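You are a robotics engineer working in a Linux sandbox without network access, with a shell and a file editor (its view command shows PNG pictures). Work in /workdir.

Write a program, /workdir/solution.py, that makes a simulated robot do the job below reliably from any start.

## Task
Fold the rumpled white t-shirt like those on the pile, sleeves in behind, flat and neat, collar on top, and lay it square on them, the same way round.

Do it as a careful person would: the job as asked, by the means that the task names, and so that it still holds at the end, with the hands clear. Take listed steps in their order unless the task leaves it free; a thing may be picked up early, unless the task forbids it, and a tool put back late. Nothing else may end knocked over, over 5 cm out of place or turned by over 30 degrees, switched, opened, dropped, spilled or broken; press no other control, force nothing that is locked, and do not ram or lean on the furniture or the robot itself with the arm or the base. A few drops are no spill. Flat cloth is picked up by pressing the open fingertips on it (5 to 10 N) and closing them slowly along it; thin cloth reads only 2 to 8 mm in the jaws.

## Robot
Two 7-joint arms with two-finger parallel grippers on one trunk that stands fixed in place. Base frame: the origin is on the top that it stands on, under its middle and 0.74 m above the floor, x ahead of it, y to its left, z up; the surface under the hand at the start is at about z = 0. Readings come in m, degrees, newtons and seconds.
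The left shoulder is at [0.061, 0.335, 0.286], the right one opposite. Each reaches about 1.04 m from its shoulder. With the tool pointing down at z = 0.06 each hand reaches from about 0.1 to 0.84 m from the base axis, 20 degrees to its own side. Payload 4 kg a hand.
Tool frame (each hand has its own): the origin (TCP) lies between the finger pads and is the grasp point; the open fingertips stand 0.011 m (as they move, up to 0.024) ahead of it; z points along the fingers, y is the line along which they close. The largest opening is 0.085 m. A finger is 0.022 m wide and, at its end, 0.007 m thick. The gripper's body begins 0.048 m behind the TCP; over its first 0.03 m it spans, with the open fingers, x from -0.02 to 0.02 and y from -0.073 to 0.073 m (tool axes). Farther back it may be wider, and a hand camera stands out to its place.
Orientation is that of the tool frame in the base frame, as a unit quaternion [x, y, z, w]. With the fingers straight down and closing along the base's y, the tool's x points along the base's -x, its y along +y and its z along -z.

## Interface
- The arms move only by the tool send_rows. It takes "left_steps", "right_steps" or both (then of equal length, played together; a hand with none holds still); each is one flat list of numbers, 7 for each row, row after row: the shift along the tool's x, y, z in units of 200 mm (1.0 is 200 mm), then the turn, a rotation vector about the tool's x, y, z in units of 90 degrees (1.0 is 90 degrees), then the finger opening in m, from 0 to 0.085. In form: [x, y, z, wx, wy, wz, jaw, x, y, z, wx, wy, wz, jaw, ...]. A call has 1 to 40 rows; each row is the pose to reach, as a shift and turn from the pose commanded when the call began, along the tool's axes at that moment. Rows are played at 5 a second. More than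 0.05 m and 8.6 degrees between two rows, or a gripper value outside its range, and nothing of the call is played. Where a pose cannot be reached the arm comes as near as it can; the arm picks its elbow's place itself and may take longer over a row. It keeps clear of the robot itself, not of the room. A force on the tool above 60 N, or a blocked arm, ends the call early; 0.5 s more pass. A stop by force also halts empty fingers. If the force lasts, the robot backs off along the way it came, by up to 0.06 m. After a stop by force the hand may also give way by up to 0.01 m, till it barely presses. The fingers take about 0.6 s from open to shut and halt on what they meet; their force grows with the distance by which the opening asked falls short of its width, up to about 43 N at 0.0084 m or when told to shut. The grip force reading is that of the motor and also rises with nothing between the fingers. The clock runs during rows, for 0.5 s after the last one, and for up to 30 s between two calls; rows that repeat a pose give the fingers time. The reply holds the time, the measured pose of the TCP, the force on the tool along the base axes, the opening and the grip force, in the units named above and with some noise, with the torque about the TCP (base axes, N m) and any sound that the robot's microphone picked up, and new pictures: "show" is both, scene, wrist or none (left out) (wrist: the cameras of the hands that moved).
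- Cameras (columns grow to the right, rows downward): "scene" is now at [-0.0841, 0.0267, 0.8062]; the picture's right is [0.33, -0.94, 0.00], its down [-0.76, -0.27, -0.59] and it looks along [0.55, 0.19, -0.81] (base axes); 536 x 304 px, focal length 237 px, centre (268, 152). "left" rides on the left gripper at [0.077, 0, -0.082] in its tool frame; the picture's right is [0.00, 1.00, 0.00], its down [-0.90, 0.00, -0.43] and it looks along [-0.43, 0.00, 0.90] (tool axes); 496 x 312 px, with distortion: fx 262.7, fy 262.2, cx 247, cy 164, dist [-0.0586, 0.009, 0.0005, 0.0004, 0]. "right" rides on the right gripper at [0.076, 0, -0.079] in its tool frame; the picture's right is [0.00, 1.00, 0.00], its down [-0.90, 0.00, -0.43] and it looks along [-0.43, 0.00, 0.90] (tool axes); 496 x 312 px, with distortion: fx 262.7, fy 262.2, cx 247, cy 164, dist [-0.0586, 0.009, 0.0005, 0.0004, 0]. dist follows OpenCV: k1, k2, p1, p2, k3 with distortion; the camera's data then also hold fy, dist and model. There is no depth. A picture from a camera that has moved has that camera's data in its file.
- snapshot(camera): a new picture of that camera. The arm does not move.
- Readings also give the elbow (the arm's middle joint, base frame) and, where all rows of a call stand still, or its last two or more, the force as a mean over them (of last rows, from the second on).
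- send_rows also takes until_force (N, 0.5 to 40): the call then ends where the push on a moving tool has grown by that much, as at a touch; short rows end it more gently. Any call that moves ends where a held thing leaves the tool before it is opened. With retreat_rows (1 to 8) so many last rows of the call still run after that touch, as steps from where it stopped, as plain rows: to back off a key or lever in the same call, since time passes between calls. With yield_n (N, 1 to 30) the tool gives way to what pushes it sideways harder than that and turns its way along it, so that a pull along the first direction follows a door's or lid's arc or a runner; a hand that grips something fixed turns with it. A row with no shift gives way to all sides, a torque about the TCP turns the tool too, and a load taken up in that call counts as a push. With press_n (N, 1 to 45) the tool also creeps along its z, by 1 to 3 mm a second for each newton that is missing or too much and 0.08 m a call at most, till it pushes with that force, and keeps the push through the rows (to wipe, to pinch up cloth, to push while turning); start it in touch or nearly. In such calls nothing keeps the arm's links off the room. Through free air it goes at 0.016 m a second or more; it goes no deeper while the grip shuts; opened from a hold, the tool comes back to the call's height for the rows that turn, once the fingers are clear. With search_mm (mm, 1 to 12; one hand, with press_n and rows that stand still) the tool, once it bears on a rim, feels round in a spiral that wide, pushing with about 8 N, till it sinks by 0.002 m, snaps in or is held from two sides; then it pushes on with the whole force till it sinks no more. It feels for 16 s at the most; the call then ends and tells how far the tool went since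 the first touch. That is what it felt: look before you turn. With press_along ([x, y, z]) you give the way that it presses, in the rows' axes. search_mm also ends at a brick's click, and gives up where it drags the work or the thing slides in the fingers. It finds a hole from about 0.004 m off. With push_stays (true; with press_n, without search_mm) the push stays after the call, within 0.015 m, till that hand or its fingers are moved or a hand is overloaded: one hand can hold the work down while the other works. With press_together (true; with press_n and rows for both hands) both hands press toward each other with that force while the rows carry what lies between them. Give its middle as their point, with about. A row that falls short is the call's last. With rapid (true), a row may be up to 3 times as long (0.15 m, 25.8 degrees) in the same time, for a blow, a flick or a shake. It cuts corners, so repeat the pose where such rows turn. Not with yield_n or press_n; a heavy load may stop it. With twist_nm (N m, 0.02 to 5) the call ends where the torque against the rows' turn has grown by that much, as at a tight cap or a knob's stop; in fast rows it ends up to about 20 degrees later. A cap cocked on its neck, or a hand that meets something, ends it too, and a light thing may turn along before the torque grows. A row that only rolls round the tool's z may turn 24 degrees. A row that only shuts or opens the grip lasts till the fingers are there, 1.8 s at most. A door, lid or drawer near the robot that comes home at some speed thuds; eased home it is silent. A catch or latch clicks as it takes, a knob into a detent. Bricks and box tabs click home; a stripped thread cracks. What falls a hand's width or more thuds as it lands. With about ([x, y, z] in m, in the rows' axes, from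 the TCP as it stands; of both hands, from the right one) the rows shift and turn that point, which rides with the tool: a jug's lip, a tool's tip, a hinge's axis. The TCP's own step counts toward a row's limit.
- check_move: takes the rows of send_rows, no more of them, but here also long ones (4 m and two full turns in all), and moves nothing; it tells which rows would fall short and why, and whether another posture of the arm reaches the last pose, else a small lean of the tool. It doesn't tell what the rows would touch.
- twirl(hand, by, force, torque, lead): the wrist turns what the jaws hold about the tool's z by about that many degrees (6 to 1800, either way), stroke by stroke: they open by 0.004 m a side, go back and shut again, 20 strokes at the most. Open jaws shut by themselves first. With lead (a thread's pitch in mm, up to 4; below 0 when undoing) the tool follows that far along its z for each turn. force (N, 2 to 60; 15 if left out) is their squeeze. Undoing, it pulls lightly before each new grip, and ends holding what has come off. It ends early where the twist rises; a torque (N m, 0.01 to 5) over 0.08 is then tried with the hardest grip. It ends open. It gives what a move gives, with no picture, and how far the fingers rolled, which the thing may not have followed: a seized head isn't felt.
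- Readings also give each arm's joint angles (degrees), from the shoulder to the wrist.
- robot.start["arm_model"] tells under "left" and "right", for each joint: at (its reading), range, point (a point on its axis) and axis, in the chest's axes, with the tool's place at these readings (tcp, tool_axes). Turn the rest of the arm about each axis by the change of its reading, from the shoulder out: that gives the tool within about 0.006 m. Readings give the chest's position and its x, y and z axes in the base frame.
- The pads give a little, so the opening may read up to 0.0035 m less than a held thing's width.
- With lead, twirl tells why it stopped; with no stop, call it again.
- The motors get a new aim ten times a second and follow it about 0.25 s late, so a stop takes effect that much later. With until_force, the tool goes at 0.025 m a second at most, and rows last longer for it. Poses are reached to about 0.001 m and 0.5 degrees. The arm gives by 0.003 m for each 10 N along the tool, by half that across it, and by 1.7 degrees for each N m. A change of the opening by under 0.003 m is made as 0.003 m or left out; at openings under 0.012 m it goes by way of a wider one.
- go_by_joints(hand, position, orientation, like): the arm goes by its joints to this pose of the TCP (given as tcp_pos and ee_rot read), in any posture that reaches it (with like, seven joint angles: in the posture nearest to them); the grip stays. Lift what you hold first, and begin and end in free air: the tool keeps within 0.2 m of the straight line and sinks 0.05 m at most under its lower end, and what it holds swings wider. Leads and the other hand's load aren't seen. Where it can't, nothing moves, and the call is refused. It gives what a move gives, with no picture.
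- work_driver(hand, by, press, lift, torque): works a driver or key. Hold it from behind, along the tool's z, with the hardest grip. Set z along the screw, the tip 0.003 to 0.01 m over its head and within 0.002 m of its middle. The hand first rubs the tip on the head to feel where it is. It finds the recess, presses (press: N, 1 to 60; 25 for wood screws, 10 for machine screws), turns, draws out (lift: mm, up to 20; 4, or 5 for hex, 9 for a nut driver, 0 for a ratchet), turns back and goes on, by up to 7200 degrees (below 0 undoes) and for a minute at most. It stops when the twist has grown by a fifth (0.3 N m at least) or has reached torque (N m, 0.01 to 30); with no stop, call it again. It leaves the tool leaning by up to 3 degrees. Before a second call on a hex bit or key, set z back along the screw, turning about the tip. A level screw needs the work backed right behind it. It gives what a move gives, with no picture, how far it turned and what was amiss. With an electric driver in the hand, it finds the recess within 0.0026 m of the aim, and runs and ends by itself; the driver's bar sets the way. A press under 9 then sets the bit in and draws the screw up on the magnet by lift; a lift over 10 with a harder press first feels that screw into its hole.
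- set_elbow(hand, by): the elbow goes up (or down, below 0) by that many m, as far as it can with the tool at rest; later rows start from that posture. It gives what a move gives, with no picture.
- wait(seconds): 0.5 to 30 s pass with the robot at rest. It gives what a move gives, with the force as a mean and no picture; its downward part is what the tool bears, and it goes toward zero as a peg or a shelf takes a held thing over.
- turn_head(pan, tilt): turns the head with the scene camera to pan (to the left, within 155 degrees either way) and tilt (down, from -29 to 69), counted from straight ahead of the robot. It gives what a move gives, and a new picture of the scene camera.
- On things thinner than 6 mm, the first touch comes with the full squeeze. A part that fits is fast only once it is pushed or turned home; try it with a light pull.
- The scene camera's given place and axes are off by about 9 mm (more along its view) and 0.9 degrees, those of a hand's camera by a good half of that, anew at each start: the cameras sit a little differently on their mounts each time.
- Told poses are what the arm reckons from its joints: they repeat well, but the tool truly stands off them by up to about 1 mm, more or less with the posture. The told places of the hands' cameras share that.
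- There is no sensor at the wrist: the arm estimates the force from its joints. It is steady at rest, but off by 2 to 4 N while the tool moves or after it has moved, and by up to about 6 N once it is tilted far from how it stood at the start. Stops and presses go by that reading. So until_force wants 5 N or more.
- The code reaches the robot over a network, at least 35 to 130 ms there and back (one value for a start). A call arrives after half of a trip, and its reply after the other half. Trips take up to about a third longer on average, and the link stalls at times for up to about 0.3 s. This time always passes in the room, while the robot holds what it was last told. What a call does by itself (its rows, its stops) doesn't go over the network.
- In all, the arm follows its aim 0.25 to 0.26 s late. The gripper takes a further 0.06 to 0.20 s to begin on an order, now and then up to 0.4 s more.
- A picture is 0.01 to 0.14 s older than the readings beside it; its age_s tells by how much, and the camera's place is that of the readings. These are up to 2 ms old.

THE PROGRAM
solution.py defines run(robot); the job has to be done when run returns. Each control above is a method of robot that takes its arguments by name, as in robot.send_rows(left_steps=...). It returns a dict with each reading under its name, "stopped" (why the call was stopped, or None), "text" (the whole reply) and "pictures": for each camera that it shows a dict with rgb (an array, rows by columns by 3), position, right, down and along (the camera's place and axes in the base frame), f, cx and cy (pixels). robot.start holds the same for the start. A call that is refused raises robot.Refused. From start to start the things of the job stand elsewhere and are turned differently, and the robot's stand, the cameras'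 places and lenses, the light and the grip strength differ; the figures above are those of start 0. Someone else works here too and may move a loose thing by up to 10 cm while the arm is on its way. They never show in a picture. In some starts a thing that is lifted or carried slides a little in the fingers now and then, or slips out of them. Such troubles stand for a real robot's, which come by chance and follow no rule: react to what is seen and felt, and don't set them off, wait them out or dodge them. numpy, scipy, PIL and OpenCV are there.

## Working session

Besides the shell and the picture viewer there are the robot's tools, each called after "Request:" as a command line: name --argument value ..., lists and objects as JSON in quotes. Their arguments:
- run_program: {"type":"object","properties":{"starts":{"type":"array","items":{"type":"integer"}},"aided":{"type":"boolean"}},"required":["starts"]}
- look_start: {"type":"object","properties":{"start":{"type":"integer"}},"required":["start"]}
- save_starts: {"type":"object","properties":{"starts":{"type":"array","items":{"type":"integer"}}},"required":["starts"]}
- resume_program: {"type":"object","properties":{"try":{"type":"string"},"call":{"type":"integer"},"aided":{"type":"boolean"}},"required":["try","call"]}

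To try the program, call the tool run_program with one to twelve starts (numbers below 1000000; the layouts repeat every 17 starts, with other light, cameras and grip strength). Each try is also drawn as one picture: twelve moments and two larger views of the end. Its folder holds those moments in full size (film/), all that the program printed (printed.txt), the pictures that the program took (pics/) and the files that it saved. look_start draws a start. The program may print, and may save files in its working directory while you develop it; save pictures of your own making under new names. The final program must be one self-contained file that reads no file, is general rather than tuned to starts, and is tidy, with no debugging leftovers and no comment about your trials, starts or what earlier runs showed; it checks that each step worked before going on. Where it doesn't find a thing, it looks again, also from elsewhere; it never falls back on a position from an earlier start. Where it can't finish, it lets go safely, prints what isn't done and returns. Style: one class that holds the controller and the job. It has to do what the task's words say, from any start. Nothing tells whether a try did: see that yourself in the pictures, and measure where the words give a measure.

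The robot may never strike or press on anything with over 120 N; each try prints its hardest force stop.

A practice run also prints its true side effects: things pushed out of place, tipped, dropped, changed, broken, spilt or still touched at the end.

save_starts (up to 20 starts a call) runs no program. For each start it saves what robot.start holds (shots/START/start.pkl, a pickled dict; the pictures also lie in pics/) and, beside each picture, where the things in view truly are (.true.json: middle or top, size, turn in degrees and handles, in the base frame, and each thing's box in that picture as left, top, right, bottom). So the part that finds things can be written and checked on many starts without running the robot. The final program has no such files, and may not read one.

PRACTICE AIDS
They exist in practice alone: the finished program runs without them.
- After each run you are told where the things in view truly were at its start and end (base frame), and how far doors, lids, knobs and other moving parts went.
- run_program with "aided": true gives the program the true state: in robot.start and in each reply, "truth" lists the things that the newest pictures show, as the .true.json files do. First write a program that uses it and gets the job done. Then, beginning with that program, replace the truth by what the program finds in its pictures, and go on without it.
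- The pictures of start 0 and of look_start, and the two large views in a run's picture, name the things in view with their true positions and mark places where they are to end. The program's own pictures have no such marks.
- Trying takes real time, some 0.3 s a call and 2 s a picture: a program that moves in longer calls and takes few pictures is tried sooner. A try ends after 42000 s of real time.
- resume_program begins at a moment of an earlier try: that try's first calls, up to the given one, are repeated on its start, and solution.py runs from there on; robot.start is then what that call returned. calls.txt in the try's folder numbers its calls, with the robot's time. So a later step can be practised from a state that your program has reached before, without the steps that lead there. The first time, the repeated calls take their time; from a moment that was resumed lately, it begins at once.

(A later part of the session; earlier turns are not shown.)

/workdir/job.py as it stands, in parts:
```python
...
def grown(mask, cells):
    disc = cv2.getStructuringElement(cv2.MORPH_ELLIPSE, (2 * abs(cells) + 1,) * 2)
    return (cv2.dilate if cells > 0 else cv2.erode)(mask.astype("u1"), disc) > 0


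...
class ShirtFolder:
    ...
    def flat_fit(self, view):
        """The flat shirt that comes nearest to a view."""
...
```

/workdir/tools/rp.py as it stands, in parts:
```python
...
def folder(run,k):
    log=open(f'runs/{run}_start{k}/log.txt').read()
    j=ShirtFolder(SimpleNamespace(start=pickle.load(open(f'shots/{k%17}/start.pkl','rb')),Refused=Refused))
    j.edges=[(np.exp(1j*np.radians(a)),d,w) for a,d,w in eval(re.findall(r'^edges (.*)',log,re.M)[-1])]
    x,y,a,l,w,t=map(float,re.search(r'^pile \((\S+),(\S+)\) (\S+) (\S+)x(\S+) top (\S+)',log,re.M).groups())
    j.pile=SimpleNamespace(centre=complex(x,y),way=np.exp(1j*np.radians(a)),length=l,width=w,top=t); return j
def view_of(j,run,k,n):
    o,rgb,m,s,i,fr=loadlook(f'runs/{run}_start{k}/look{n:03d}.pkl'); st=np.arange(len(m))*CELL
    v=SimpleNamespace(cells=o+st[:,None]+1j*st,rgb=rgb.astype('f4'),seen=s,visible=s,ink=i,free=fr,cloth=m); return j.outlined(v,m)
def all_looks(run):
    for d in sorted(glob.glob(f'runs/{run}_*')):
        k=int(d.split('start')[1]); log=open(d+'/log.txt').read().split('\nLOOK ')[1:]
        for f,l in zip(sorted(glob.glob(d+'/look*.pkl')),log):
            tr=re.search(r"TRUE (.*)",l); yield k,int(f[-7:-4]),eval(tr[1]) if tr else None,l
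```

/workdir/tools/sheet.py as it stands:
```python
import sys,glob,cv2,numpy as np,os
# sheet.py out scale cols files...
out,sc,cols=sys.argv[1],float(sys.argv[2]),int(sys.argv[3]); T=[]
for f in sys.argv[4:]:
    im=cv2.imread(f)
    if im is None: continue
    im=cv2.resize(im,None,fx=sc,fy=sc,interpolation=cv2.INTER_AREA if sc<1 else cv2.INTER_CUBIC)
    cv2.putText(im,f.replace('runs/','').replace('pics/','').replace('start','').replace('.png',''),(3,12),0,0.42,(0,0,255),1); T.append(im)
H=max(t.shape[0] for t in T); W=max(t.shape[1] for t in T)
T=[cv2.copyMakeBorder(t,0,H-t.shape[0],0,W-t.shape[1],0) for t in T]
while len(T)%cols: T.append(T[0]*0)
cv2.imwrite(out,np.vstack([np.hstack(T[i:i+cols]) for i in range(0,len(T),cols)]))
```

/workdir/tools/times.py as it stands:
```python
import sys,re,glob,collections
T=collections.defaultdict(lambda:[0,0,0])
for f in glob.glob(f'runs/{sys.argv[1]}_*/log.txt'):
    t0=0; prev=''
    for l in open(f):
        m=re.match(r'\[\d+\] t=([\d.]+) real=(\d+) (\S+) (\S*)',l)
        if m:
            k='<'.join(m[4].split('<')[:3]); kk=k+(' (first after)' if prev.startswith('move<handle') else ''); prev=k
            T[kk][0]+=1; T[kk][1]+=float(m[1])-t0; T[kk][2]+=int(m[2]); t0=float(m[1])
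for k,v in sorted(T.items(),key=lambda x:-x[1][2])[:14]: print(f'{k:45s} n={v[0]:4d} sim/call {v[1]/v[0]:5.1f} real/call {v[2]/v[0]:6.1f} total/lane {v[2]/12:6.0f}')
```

View /workdir/view/s.png

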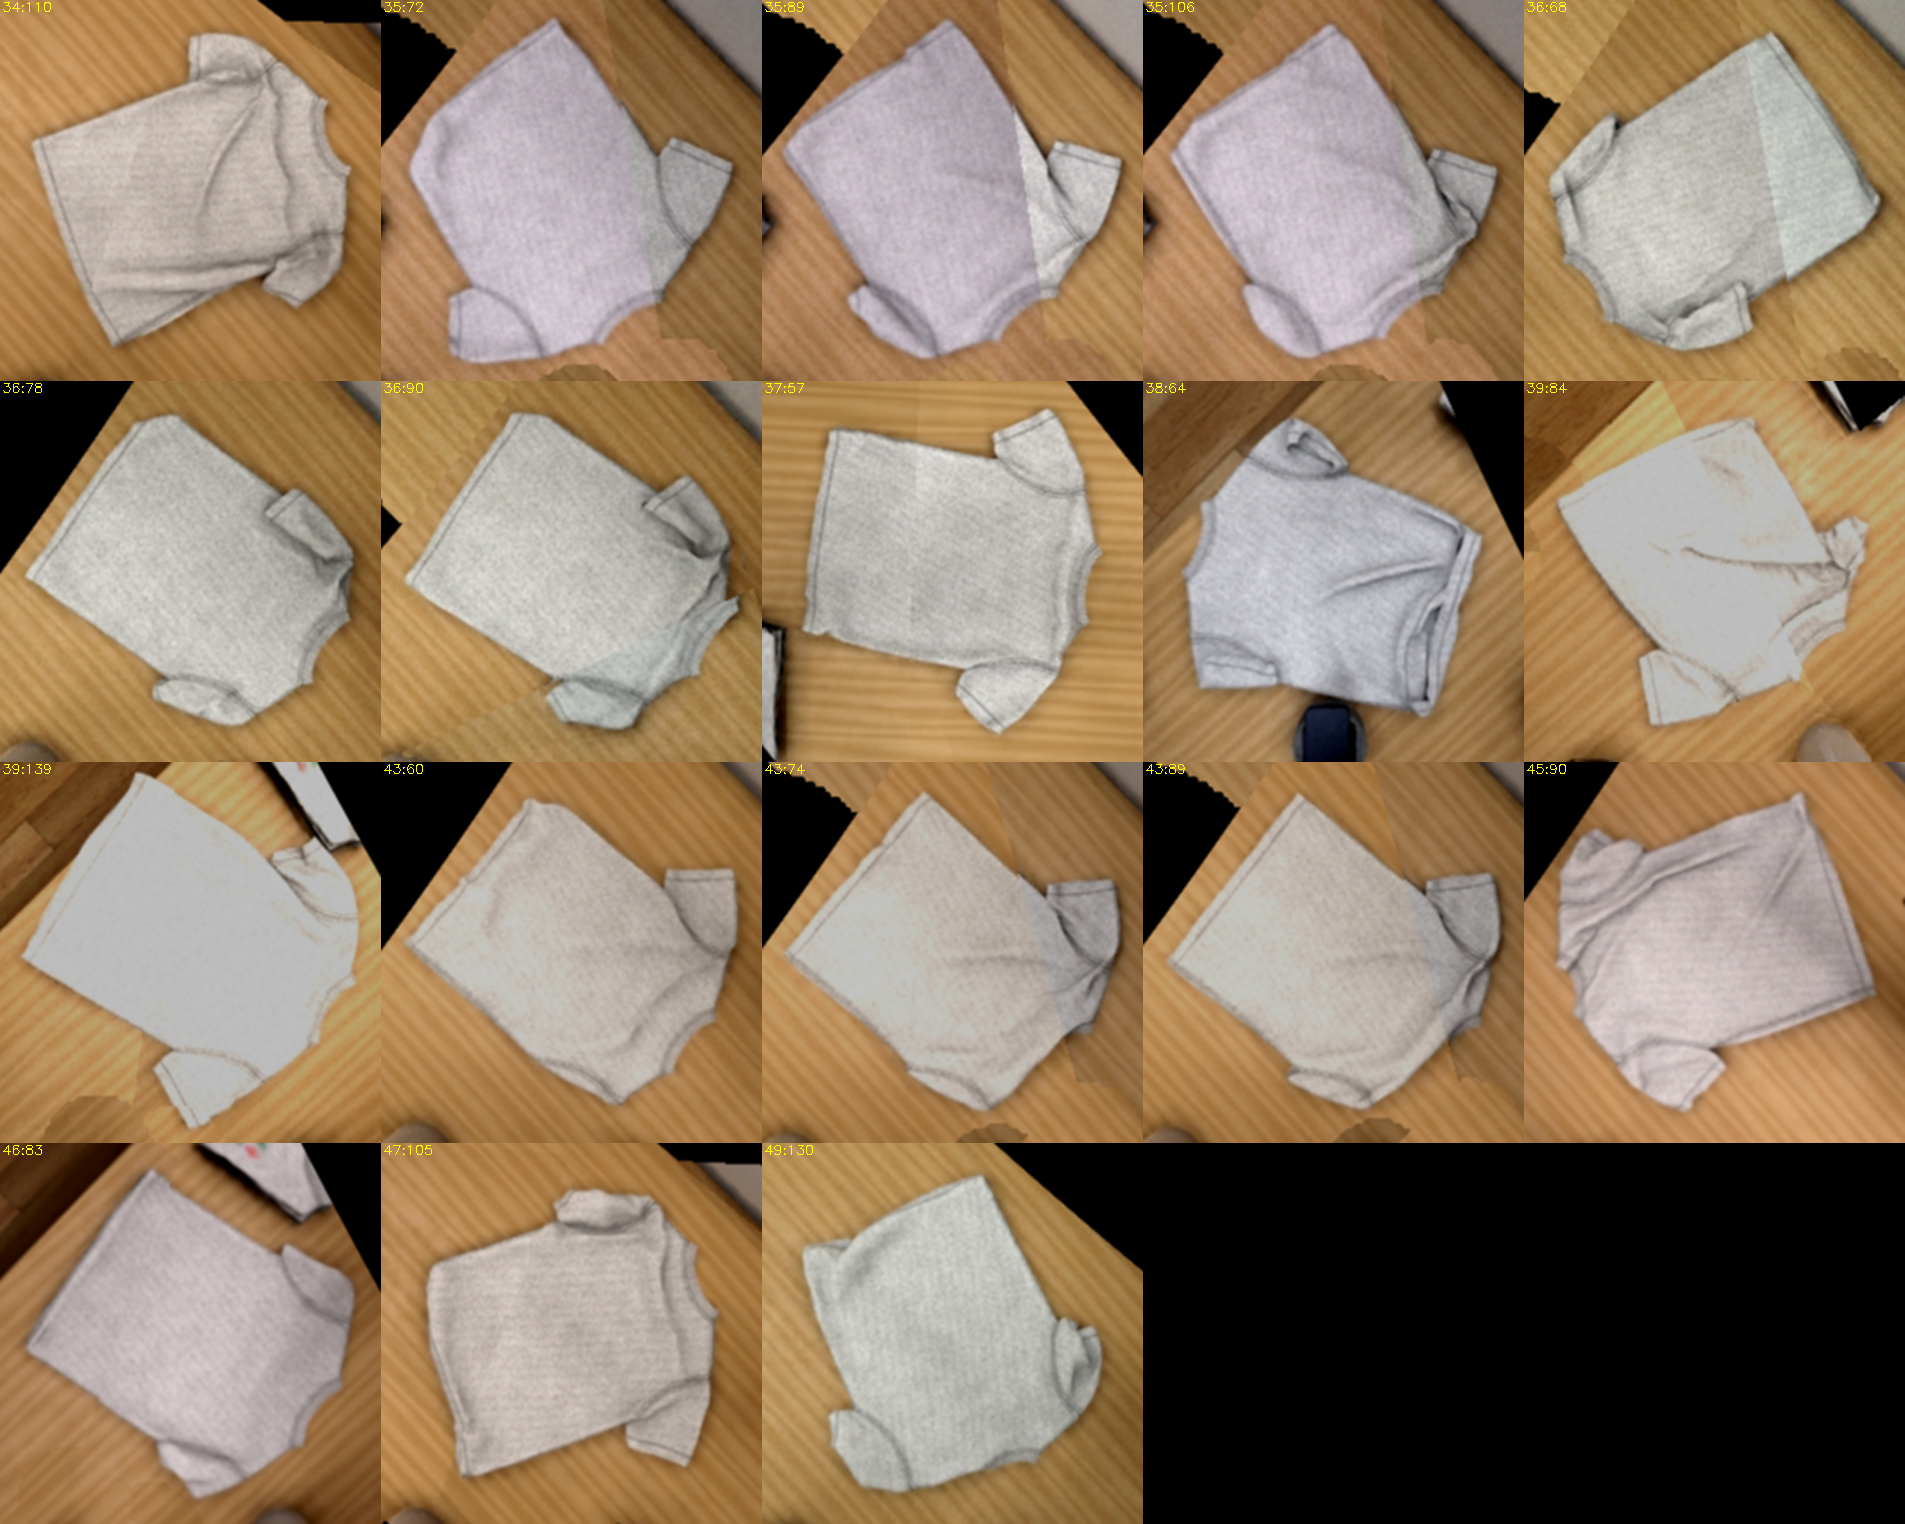

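```bash
cd /workdir; cat > tools/t_flat.py <<'E'
import sys,re; sys.path[:0]=['/workdir/tools']
from rp import *
seen=set(); J={}; T=[]
for k,n,tr,l in all_looks(sys.argv[1]):
    m=re.search(r'flat m(\S+) e(\S+) grave (\w+) slight (\w+)',l)
    key=(k,str(tr['centre']))
    if m and m[3]=='False' and key not in seen:
        seen.add(key); j=J.setdefault(k,None) or folder(sys.argv[1],k); J[k]=j; v=view_of(j,sys.argv[1],k,n); sh=j.flat_fit(v)
        loc=(v.cells-sh.origin)/sh.way
        shade=cv2.GaussianBlur(np.log(v.rgb[...,2]+4),(0,0),1.3)
        g=cv2.morphologyEx(shade,cv2.MORPH_BLACKHAT,cv2.getStructuringElement(cv2.MORPH_ELLIPSE,(9,9)))
        body=(np.abs(loc.imag)<0.115)&(loc.real>0.035)&(loc.real<0.37)&grown(v.mask,-5)
        L=loc[v.mask]; 
        ln=[np.ptp(np.percentile(L.real[np.abs(L.imag-y)<0.015],[0.2,99.8])) for y in (-0.09,-0.058,0,0.058,0.09)]
        wd=[np.ptp(np.percentile(L.imag[np.abs(L.real-x)<0.01],[0.2,99.8])) for x in (0.02,0.05,0.1,0.2)]
        print(k,n,f'm{sh.match:.2f}','groove cm2',[round((g[body]>t).sum()*0.0625,1) for t in (0.04,0.06,0.09)],'len',np.round(ln,3),'wid',np.round(wd,3),'lies_open',tr['lies_open'],'top',tr['top_z'])
E
python tools/t_flat.py 014
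```

```text
34 110 m0.94 groove cm2 [np.float64(69.0), np.float64(45.2), np.float64(18.4)] len [0.413 0.429 0.417 0.432 0.415] wid [0.326 0.325 0.319 0.305] lies_open 0.88 top 0.032
35 72 m0.91 groove cm2 [np.float64(6.6), np.float64(2.1), np.float64(0.0)] len [0.401 0.419 0.417 0.429 0.411] wid [0.266 0.312 0.319 0.331] lies_open 0.95 top 0.029
35 89 m0.94 groove cm2 [np.float64(11.7), np.float64(1.8), np.float64(0.0)] len [0.413 0.429 0.415 0.417 0.405] wid [0.318 0.322 0.32  0.32 ] lies_open 0.92 top 0.033
35 106 m0.93 groove cm2 [np.float64(18.1), np.float64(8.5), np.float64(2.0)] len [0.405 0.416 0.408 0.411 0.402] wid [0.311 0.317 0.319 0.319] lies_open 0.88 top 0.03
36 68 m0.90 groove cm2 [np.float64(9.9), np.float64(3.2), np.float64(1.8)] len [0.422 0.438 0.432 0.44  0.425] wid [0.316 0.324 0.324 0.317] lies_open 0.88 top 0.026
36 78 m0.91 groove cm2 [np.float64(12.8), np.float64(9.5), np.float64(6.2)] len [0.415 0.432 0.421 0.426 0.412] wid [0.306 0.324 0.321 0.319] lies_open 0.88 top 0.025
36 90 m0.92 groove cm2 [np.float64(5.6), np.float64(3.1), np.float64(2.2)] len [0.408 0.429 0.43  0.435 0.431] wid [0.311 0.322 0.32  0.318] lies_open 0.89 top 0.025
37 57 m0.95 groove cm2 [np.float64(7.6), np.float64(2.2), np.float64(0.0)] len [0.4   0.418 0.411 0.421 0.403] wid [0.305 0.304 0.31  0.312] lies_open 0.93 top 0.02
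38 64 m0.93 groove cm2 [np.float64(63.0), np.float64(38.2), np.float64(18.9)] len [0.361 0.38  0.4   0.408 0.392] wid [0.286 0.297 0.31  0.325] lies_open 0.83 top 0.035
39 84 m0.86 groove cm2 [np.float64(58.0), np.float64(36.1), np.float64(19.9)] len [0.391 0.396 0.406 0.388 0.365] wid [0.266 0.318 0.361 0.335] lies_open 0.8 top 0.029
39 139 m0.91 groove cm2 [np.float64(2.8), np.float64(0.5), np.float64(0.0)] len [0.424 0.437 0.435 0.435 0.417] wid [0.329 0.329 0.325 0.32 ] lies_open 0.94 top 0.028
43 60 m0.92 groove cm2 [np.float64(14.2), np.float64(2.8), np.float64(0.4)] len [0.406 0.421 0.407 0.416 0.4  ] wid [0.291 0.31  0.312 0.312] lies_open 0.88 top 0.027
43 74 m0.92 groove cm2 [np.float64(14.9), np.float64(3.4), np.float64(0.0)] len [0.391 0.392 0.392 0.414 0.405] wid [0.321 0.322 0.317 0.318] lies_open 0.86 top 0.025
43 89 m0.93 groove cm2 [np.float64(16.4), np.float64(2.4), np.float64(0.1)] len [0.387 0.391 0.4   0.418 0.406] wid [0.318 0.319 0.316 0.316] lies_open 0.87 top 0.026
45 90 m0.94 groove cm2 [np.float64(51.2), np.float64(36.1), np.float64(16.9)] len [0.411 0.43  0.421 0.422 0.411] wid [0.312 0.314 0.318 0.313] lies_open 0.9 top 0.027
46 83 m0.93 groove cm2 [np.float64(0.0), np.float64(0.0), np.float64(0.0)] len [0.405 0.421 0.413 0.423 0.409] wid [0.328 0.322 0.321 0.327] lies_open 0.89 top 0.032
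47 105 m0.93 groove cm2 [np.float64(21.2), np.float64(11.1), np.float64(5.3)] len [0.404 0.412 0.406 0.413 0.393] wid [0.292 0.316 0.318 0.314] lies_open 0.89 top 0.032
49 130 m0.93 groove cm2 [np.float64(5.8), np.float64(0.7), np.float64(0.0)] len [0.393 0.388 0.406 0.424 0.41 ] wid [0.298 0.304 0.315 0.323] lies_open 0.9 top 0.029
```

```bash
cd /workdir; grep -h "^pile" runs/014_*/log.txt | cut -c1-150; cat tools/ld.py; cat tools/summ.py; python tools/times.py 014
```

```text
pile (0.509,0.671) -44 0.222x0.187 top 0.039 fill 0.94 [([0.504, 0.668, 0.031], -133.0), ([0.514, 0.664, 0.01], -136.0)]
pile (0.327,0.425) -40 0.223x0.189 top 0.035 fill 0.94 [([0.323, 0.424, 0.031], -129.0), ([0.337, 0.421, 0.01], -132.0)]
pile (0.327,0.426) -41 0.222x0.189 top 0.035 fill 0.93 [([0.323, 0.424, 0.031], -129.0), ([0.337, 0.421, 0.01], -132.0)]
pile (0.482,0.611) -43 0.222x0.187 top 0.039 fill 0.93 [([0.475, 0.603, 0.031], -132.0), ([0.486, 0.599, 0.01], -135.0)]
pile (0.246,0.234) 0 0.228x0.185 top 0.035 fill 0.93 [([0.247, 0.23, 0.031], -89.0), ([0.257, 0.233, 0.01], -92.0)]
pile (0.459,-0.285) -131 0.212x0.181 top 0.037 fill 0.94 [([0.466, -0.284, 0.031], 139.0), ([0.462, -0.297, 0.01], 137.0)]
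pile (0.656,-0.363) -141 0.219x0.184 top 0.037 fill 0.93 [([0.649, -0.372, 0.031], 128.0), ([0.64, -0.377, 0.01], 126.0)]
pile None [([0.58, -0.279, 0.031], 131.0), ([0.572, -0.285, 0.01], 128.0)]
pile None [([0.58, -0.279, 0.031], 131.0), ([0.572, -0.285, 0.01], 128.0)]
pile None [([0.58, -0.279, 0.031], 131.0), ([0.572, -0.285, 0.01], 128.0)]
pile None [([0.58, -0.279, 0.031], 131.0), ([0.572, -0.285, 0.01], 128.0)]
pile None [([0.58, -0.279, 0.031], 131.0), ([0.572, -0.285, 0.01], 128.0)]
pile (0.580,-0.277) -139 0.234x0.197 top 0.005 fill 0.93 [([0.58, -0.279, 0.031], 131.0), ([0.572, -0.285, 0.01], 128.0)]
pile (0.590,0.558) -39 0.219x0.185 top 0.039 fill 0.93 [([0.589, 0.556, 0.031], -129.0), ([0.604, 0.553, 0.01], -131.0)]
pile (0.590,0.559) -39 0.219x0.185 top 0.039 fill 0.93 [([0.589, 0.556, 0.031], -129.0), ([0.604, 0.553, 0.01], -131.0)]
pile (0.590,0.504) -45 0.217x0.184 top 0.037 fill 0.94 [([0.595, 0.502, 0.031], -136.0), ([0.604, 0.496, 0.01], -138.0)]
pile (0.644,-0.347) -127 0.219x0.185 top 0.037 fill 0.93 [([0.647, -0.345, 0.031], 144.0), ([0.647, -0.361, 0.01], 141.0)]
pile (0.489,0.686) -45 0.221x0.185 top 0.037 fill 0.94 [([0.493, 0.684, 0.031], -134.0), ([0.502, 0.679, 0.01], -137.0)]
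pile (0.440,0.677) -37 0.218x0.184 top 0.037 fill 0.93 [([0.447, 0.679, 0.031], -128.0), ([0.462, 0.677, 0.01], -130.0)]
import json,cv2,numpy as np,glob
def load(f):
    d=json.load(open(f[:-4]+'.json')); d={k:(np.array(v) if isinstance(v,list) else v) for k,v in d.items()}
    d['rgb']=cv2.imread(f)[...,::-1].copy(); return d
import sys,re,glob
for d in sorted(glob.glob(f'runs/{sys.argv[1]}_*')):
    if len(sys.argv)>2 and d.split('start')[1] not in sys.argv[2:]: continue
    out=[]
    for l in open(d+'/log.txt'):
        l=l.strip()
        if l.startswith('HANDLE'): out.append(l.split()[1][:4].upper()+l.split()[3])
        elif l.startswith('crease'): out.append('c'+l.split()[1][2:])
        elif l.startswith('flat') and 'grave False' in l: out.append('FLAT'+l.split()[1][2:]+('s' if 'slight True' in l else ''))
        elif l.startswith('pairs'): out.append('['+l[6:].replace('shoulders','sh')+']')
        elif l.startswith(('trying','starting','not done','letting','Traceback','BUDGET','END','INSPECT','sides','REFUSED','!!')): out.append('<'+l[:70].replace('trying again: ','')+'>')
        elif 'STOP=' in l: out.append('<'+l[l.index('STOP='):][:50]+'>')
    print(d[5:],' '.join(out))
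move<go<pinch                                 n= 159 sim/call   2.3 real/call   74.2 total/lane    983
move<handle<draw_out                          n=  32 sim/call   8.7 real/call  278.9 total/lane    744
move<handle<lay_face_down                     n=  27 sim/call   8.8 real/call  316.4 total/lane    712
move<handle<open_up                           n=  17 sim/call   7.8 real/call  333.2 total/lane    472
travel<approach<handle                        n= 298 sim/call   4.9 real/call   13.3 total/lane    331
travel<watch<look                             n= 333 sim/call   3.1 real/call    8.7 total/lane    242
move<handle<fold                              n=  21 sim/call   4.0 real/call  131.4 total/lane    230
travel<watch<look (first after)               n=  89 sim/call   4.6 real/call   15.1 total/lane    112
move<watch<look                               n= 210 sim/call   1.1 real/call    3.9 total/lane     68
move<approach<handle                          n= 130 sim/call   1.3 real/call    4.7 total/lane     51
move<handle<draw_out (first after)            n=  13 sim/call   2.1 real/call   43.7 total/lane     47
move<let_go<spread_out                        n=  64 sim/call   1.4 real/call    7.2 total/lane     38
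move<handle<lay_face_down (first after)       n=   9 sim/call   1.4 real/call   37.0 total/lane     28
pan_round<find_table<run                      n=  60 sim/call   2.4 real/call    5.5 total/lane     28
```

```bash
cd /workdir; ls runs/014_start42/pics | grep png | head -50 | tr '\n' ' '; grep -n "^box\|^pile" runs/014_start42/log.txt | cut -c1-80; python tools/sheet.py view/s.png 0.8 4 $(ls runs/014_start42/pics/*.png | grep -v scene | sed -n 3,18p)
```

```text
000_left.png 000_right.png 000_scene.png 001_scene.png 002_scene.png 003_scene.png 004_scene.png 005_scene.png 006_scene.png 007_scene.png 008_scene.png 011_right.png 013_right.png 016_right.png 018_right.png 022_left.png 024_left.png 027_right.png 028_right.png 029_right.png 032_left.png 036_left.png 040_left.png 042_right.png 043_right.png 045_right.png 047_right.png 050_right.png 051_right.png 052_right.png 053_scene.png 054_scene.png 055_scene.png 058_left.png 063_right.png 069_right.png 073_left.png 073_right.png 081_left.png 088_left.png 092_left.png 092_right.png 098_left.png 100_left.png 104_left.png 104_right.png 110_left.png 112_left.png 116_left.png 116_right.png 19:box 0.214x0.181 fill 0.94 (0.580,-0.277) 41
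28:box 0.156x0.131 fill 0.94 (0.580,-0.277) 41
29:pile None [([0.58, -0.279, 0.031], 131.0), ([0.572, -0.285, 0.01], 128.0)]
41:box 0.212x0.177 fill 0.77 (0.283,-0.180) 167
42:pile None [([0.58, -0.279, 0.031], 131.0), ([0.572, -0.285, 0.01], 128.0)]
48:box 0.214x0.180 fill 0.93 (0.580,-0.277) 41
53:box 0.157x0.132 fill 0.94 (0.578,-0.274) 42
54:pile None [([0.58, -0.279, 0.031], 131.0), ([0.572, -0.285, 0.01], 128.0)]
66:box 0.212x0.178 fill 0.78 (0.282,-0.179) 167
67:pile None [([0.58, -0.279, 0.031], 131.0), ([0.572, -0.285, 0.01], 128.0)]
79:box 0.215x0.181 fill 0.93 (0.580,-0.277) 41
84:box 0.158x0.133 fill 0.94 (0.581,-0.279) 41
85:pile None [([0.58, -0.279, 0.031], 131.0), ([0.572, -0.285, 0.01], 128.0)]
95:box 0.215x0.181 fill 0.93 (0.579,-0.276) 42
100:box 0.234x0.197 fill 0.93 (0.580,-0.277) 41
101:pile (0.580,-0.277) -139 0.234x0.197 top 0.005 fill 0.93 [([0.58, -0.279, 0.
```

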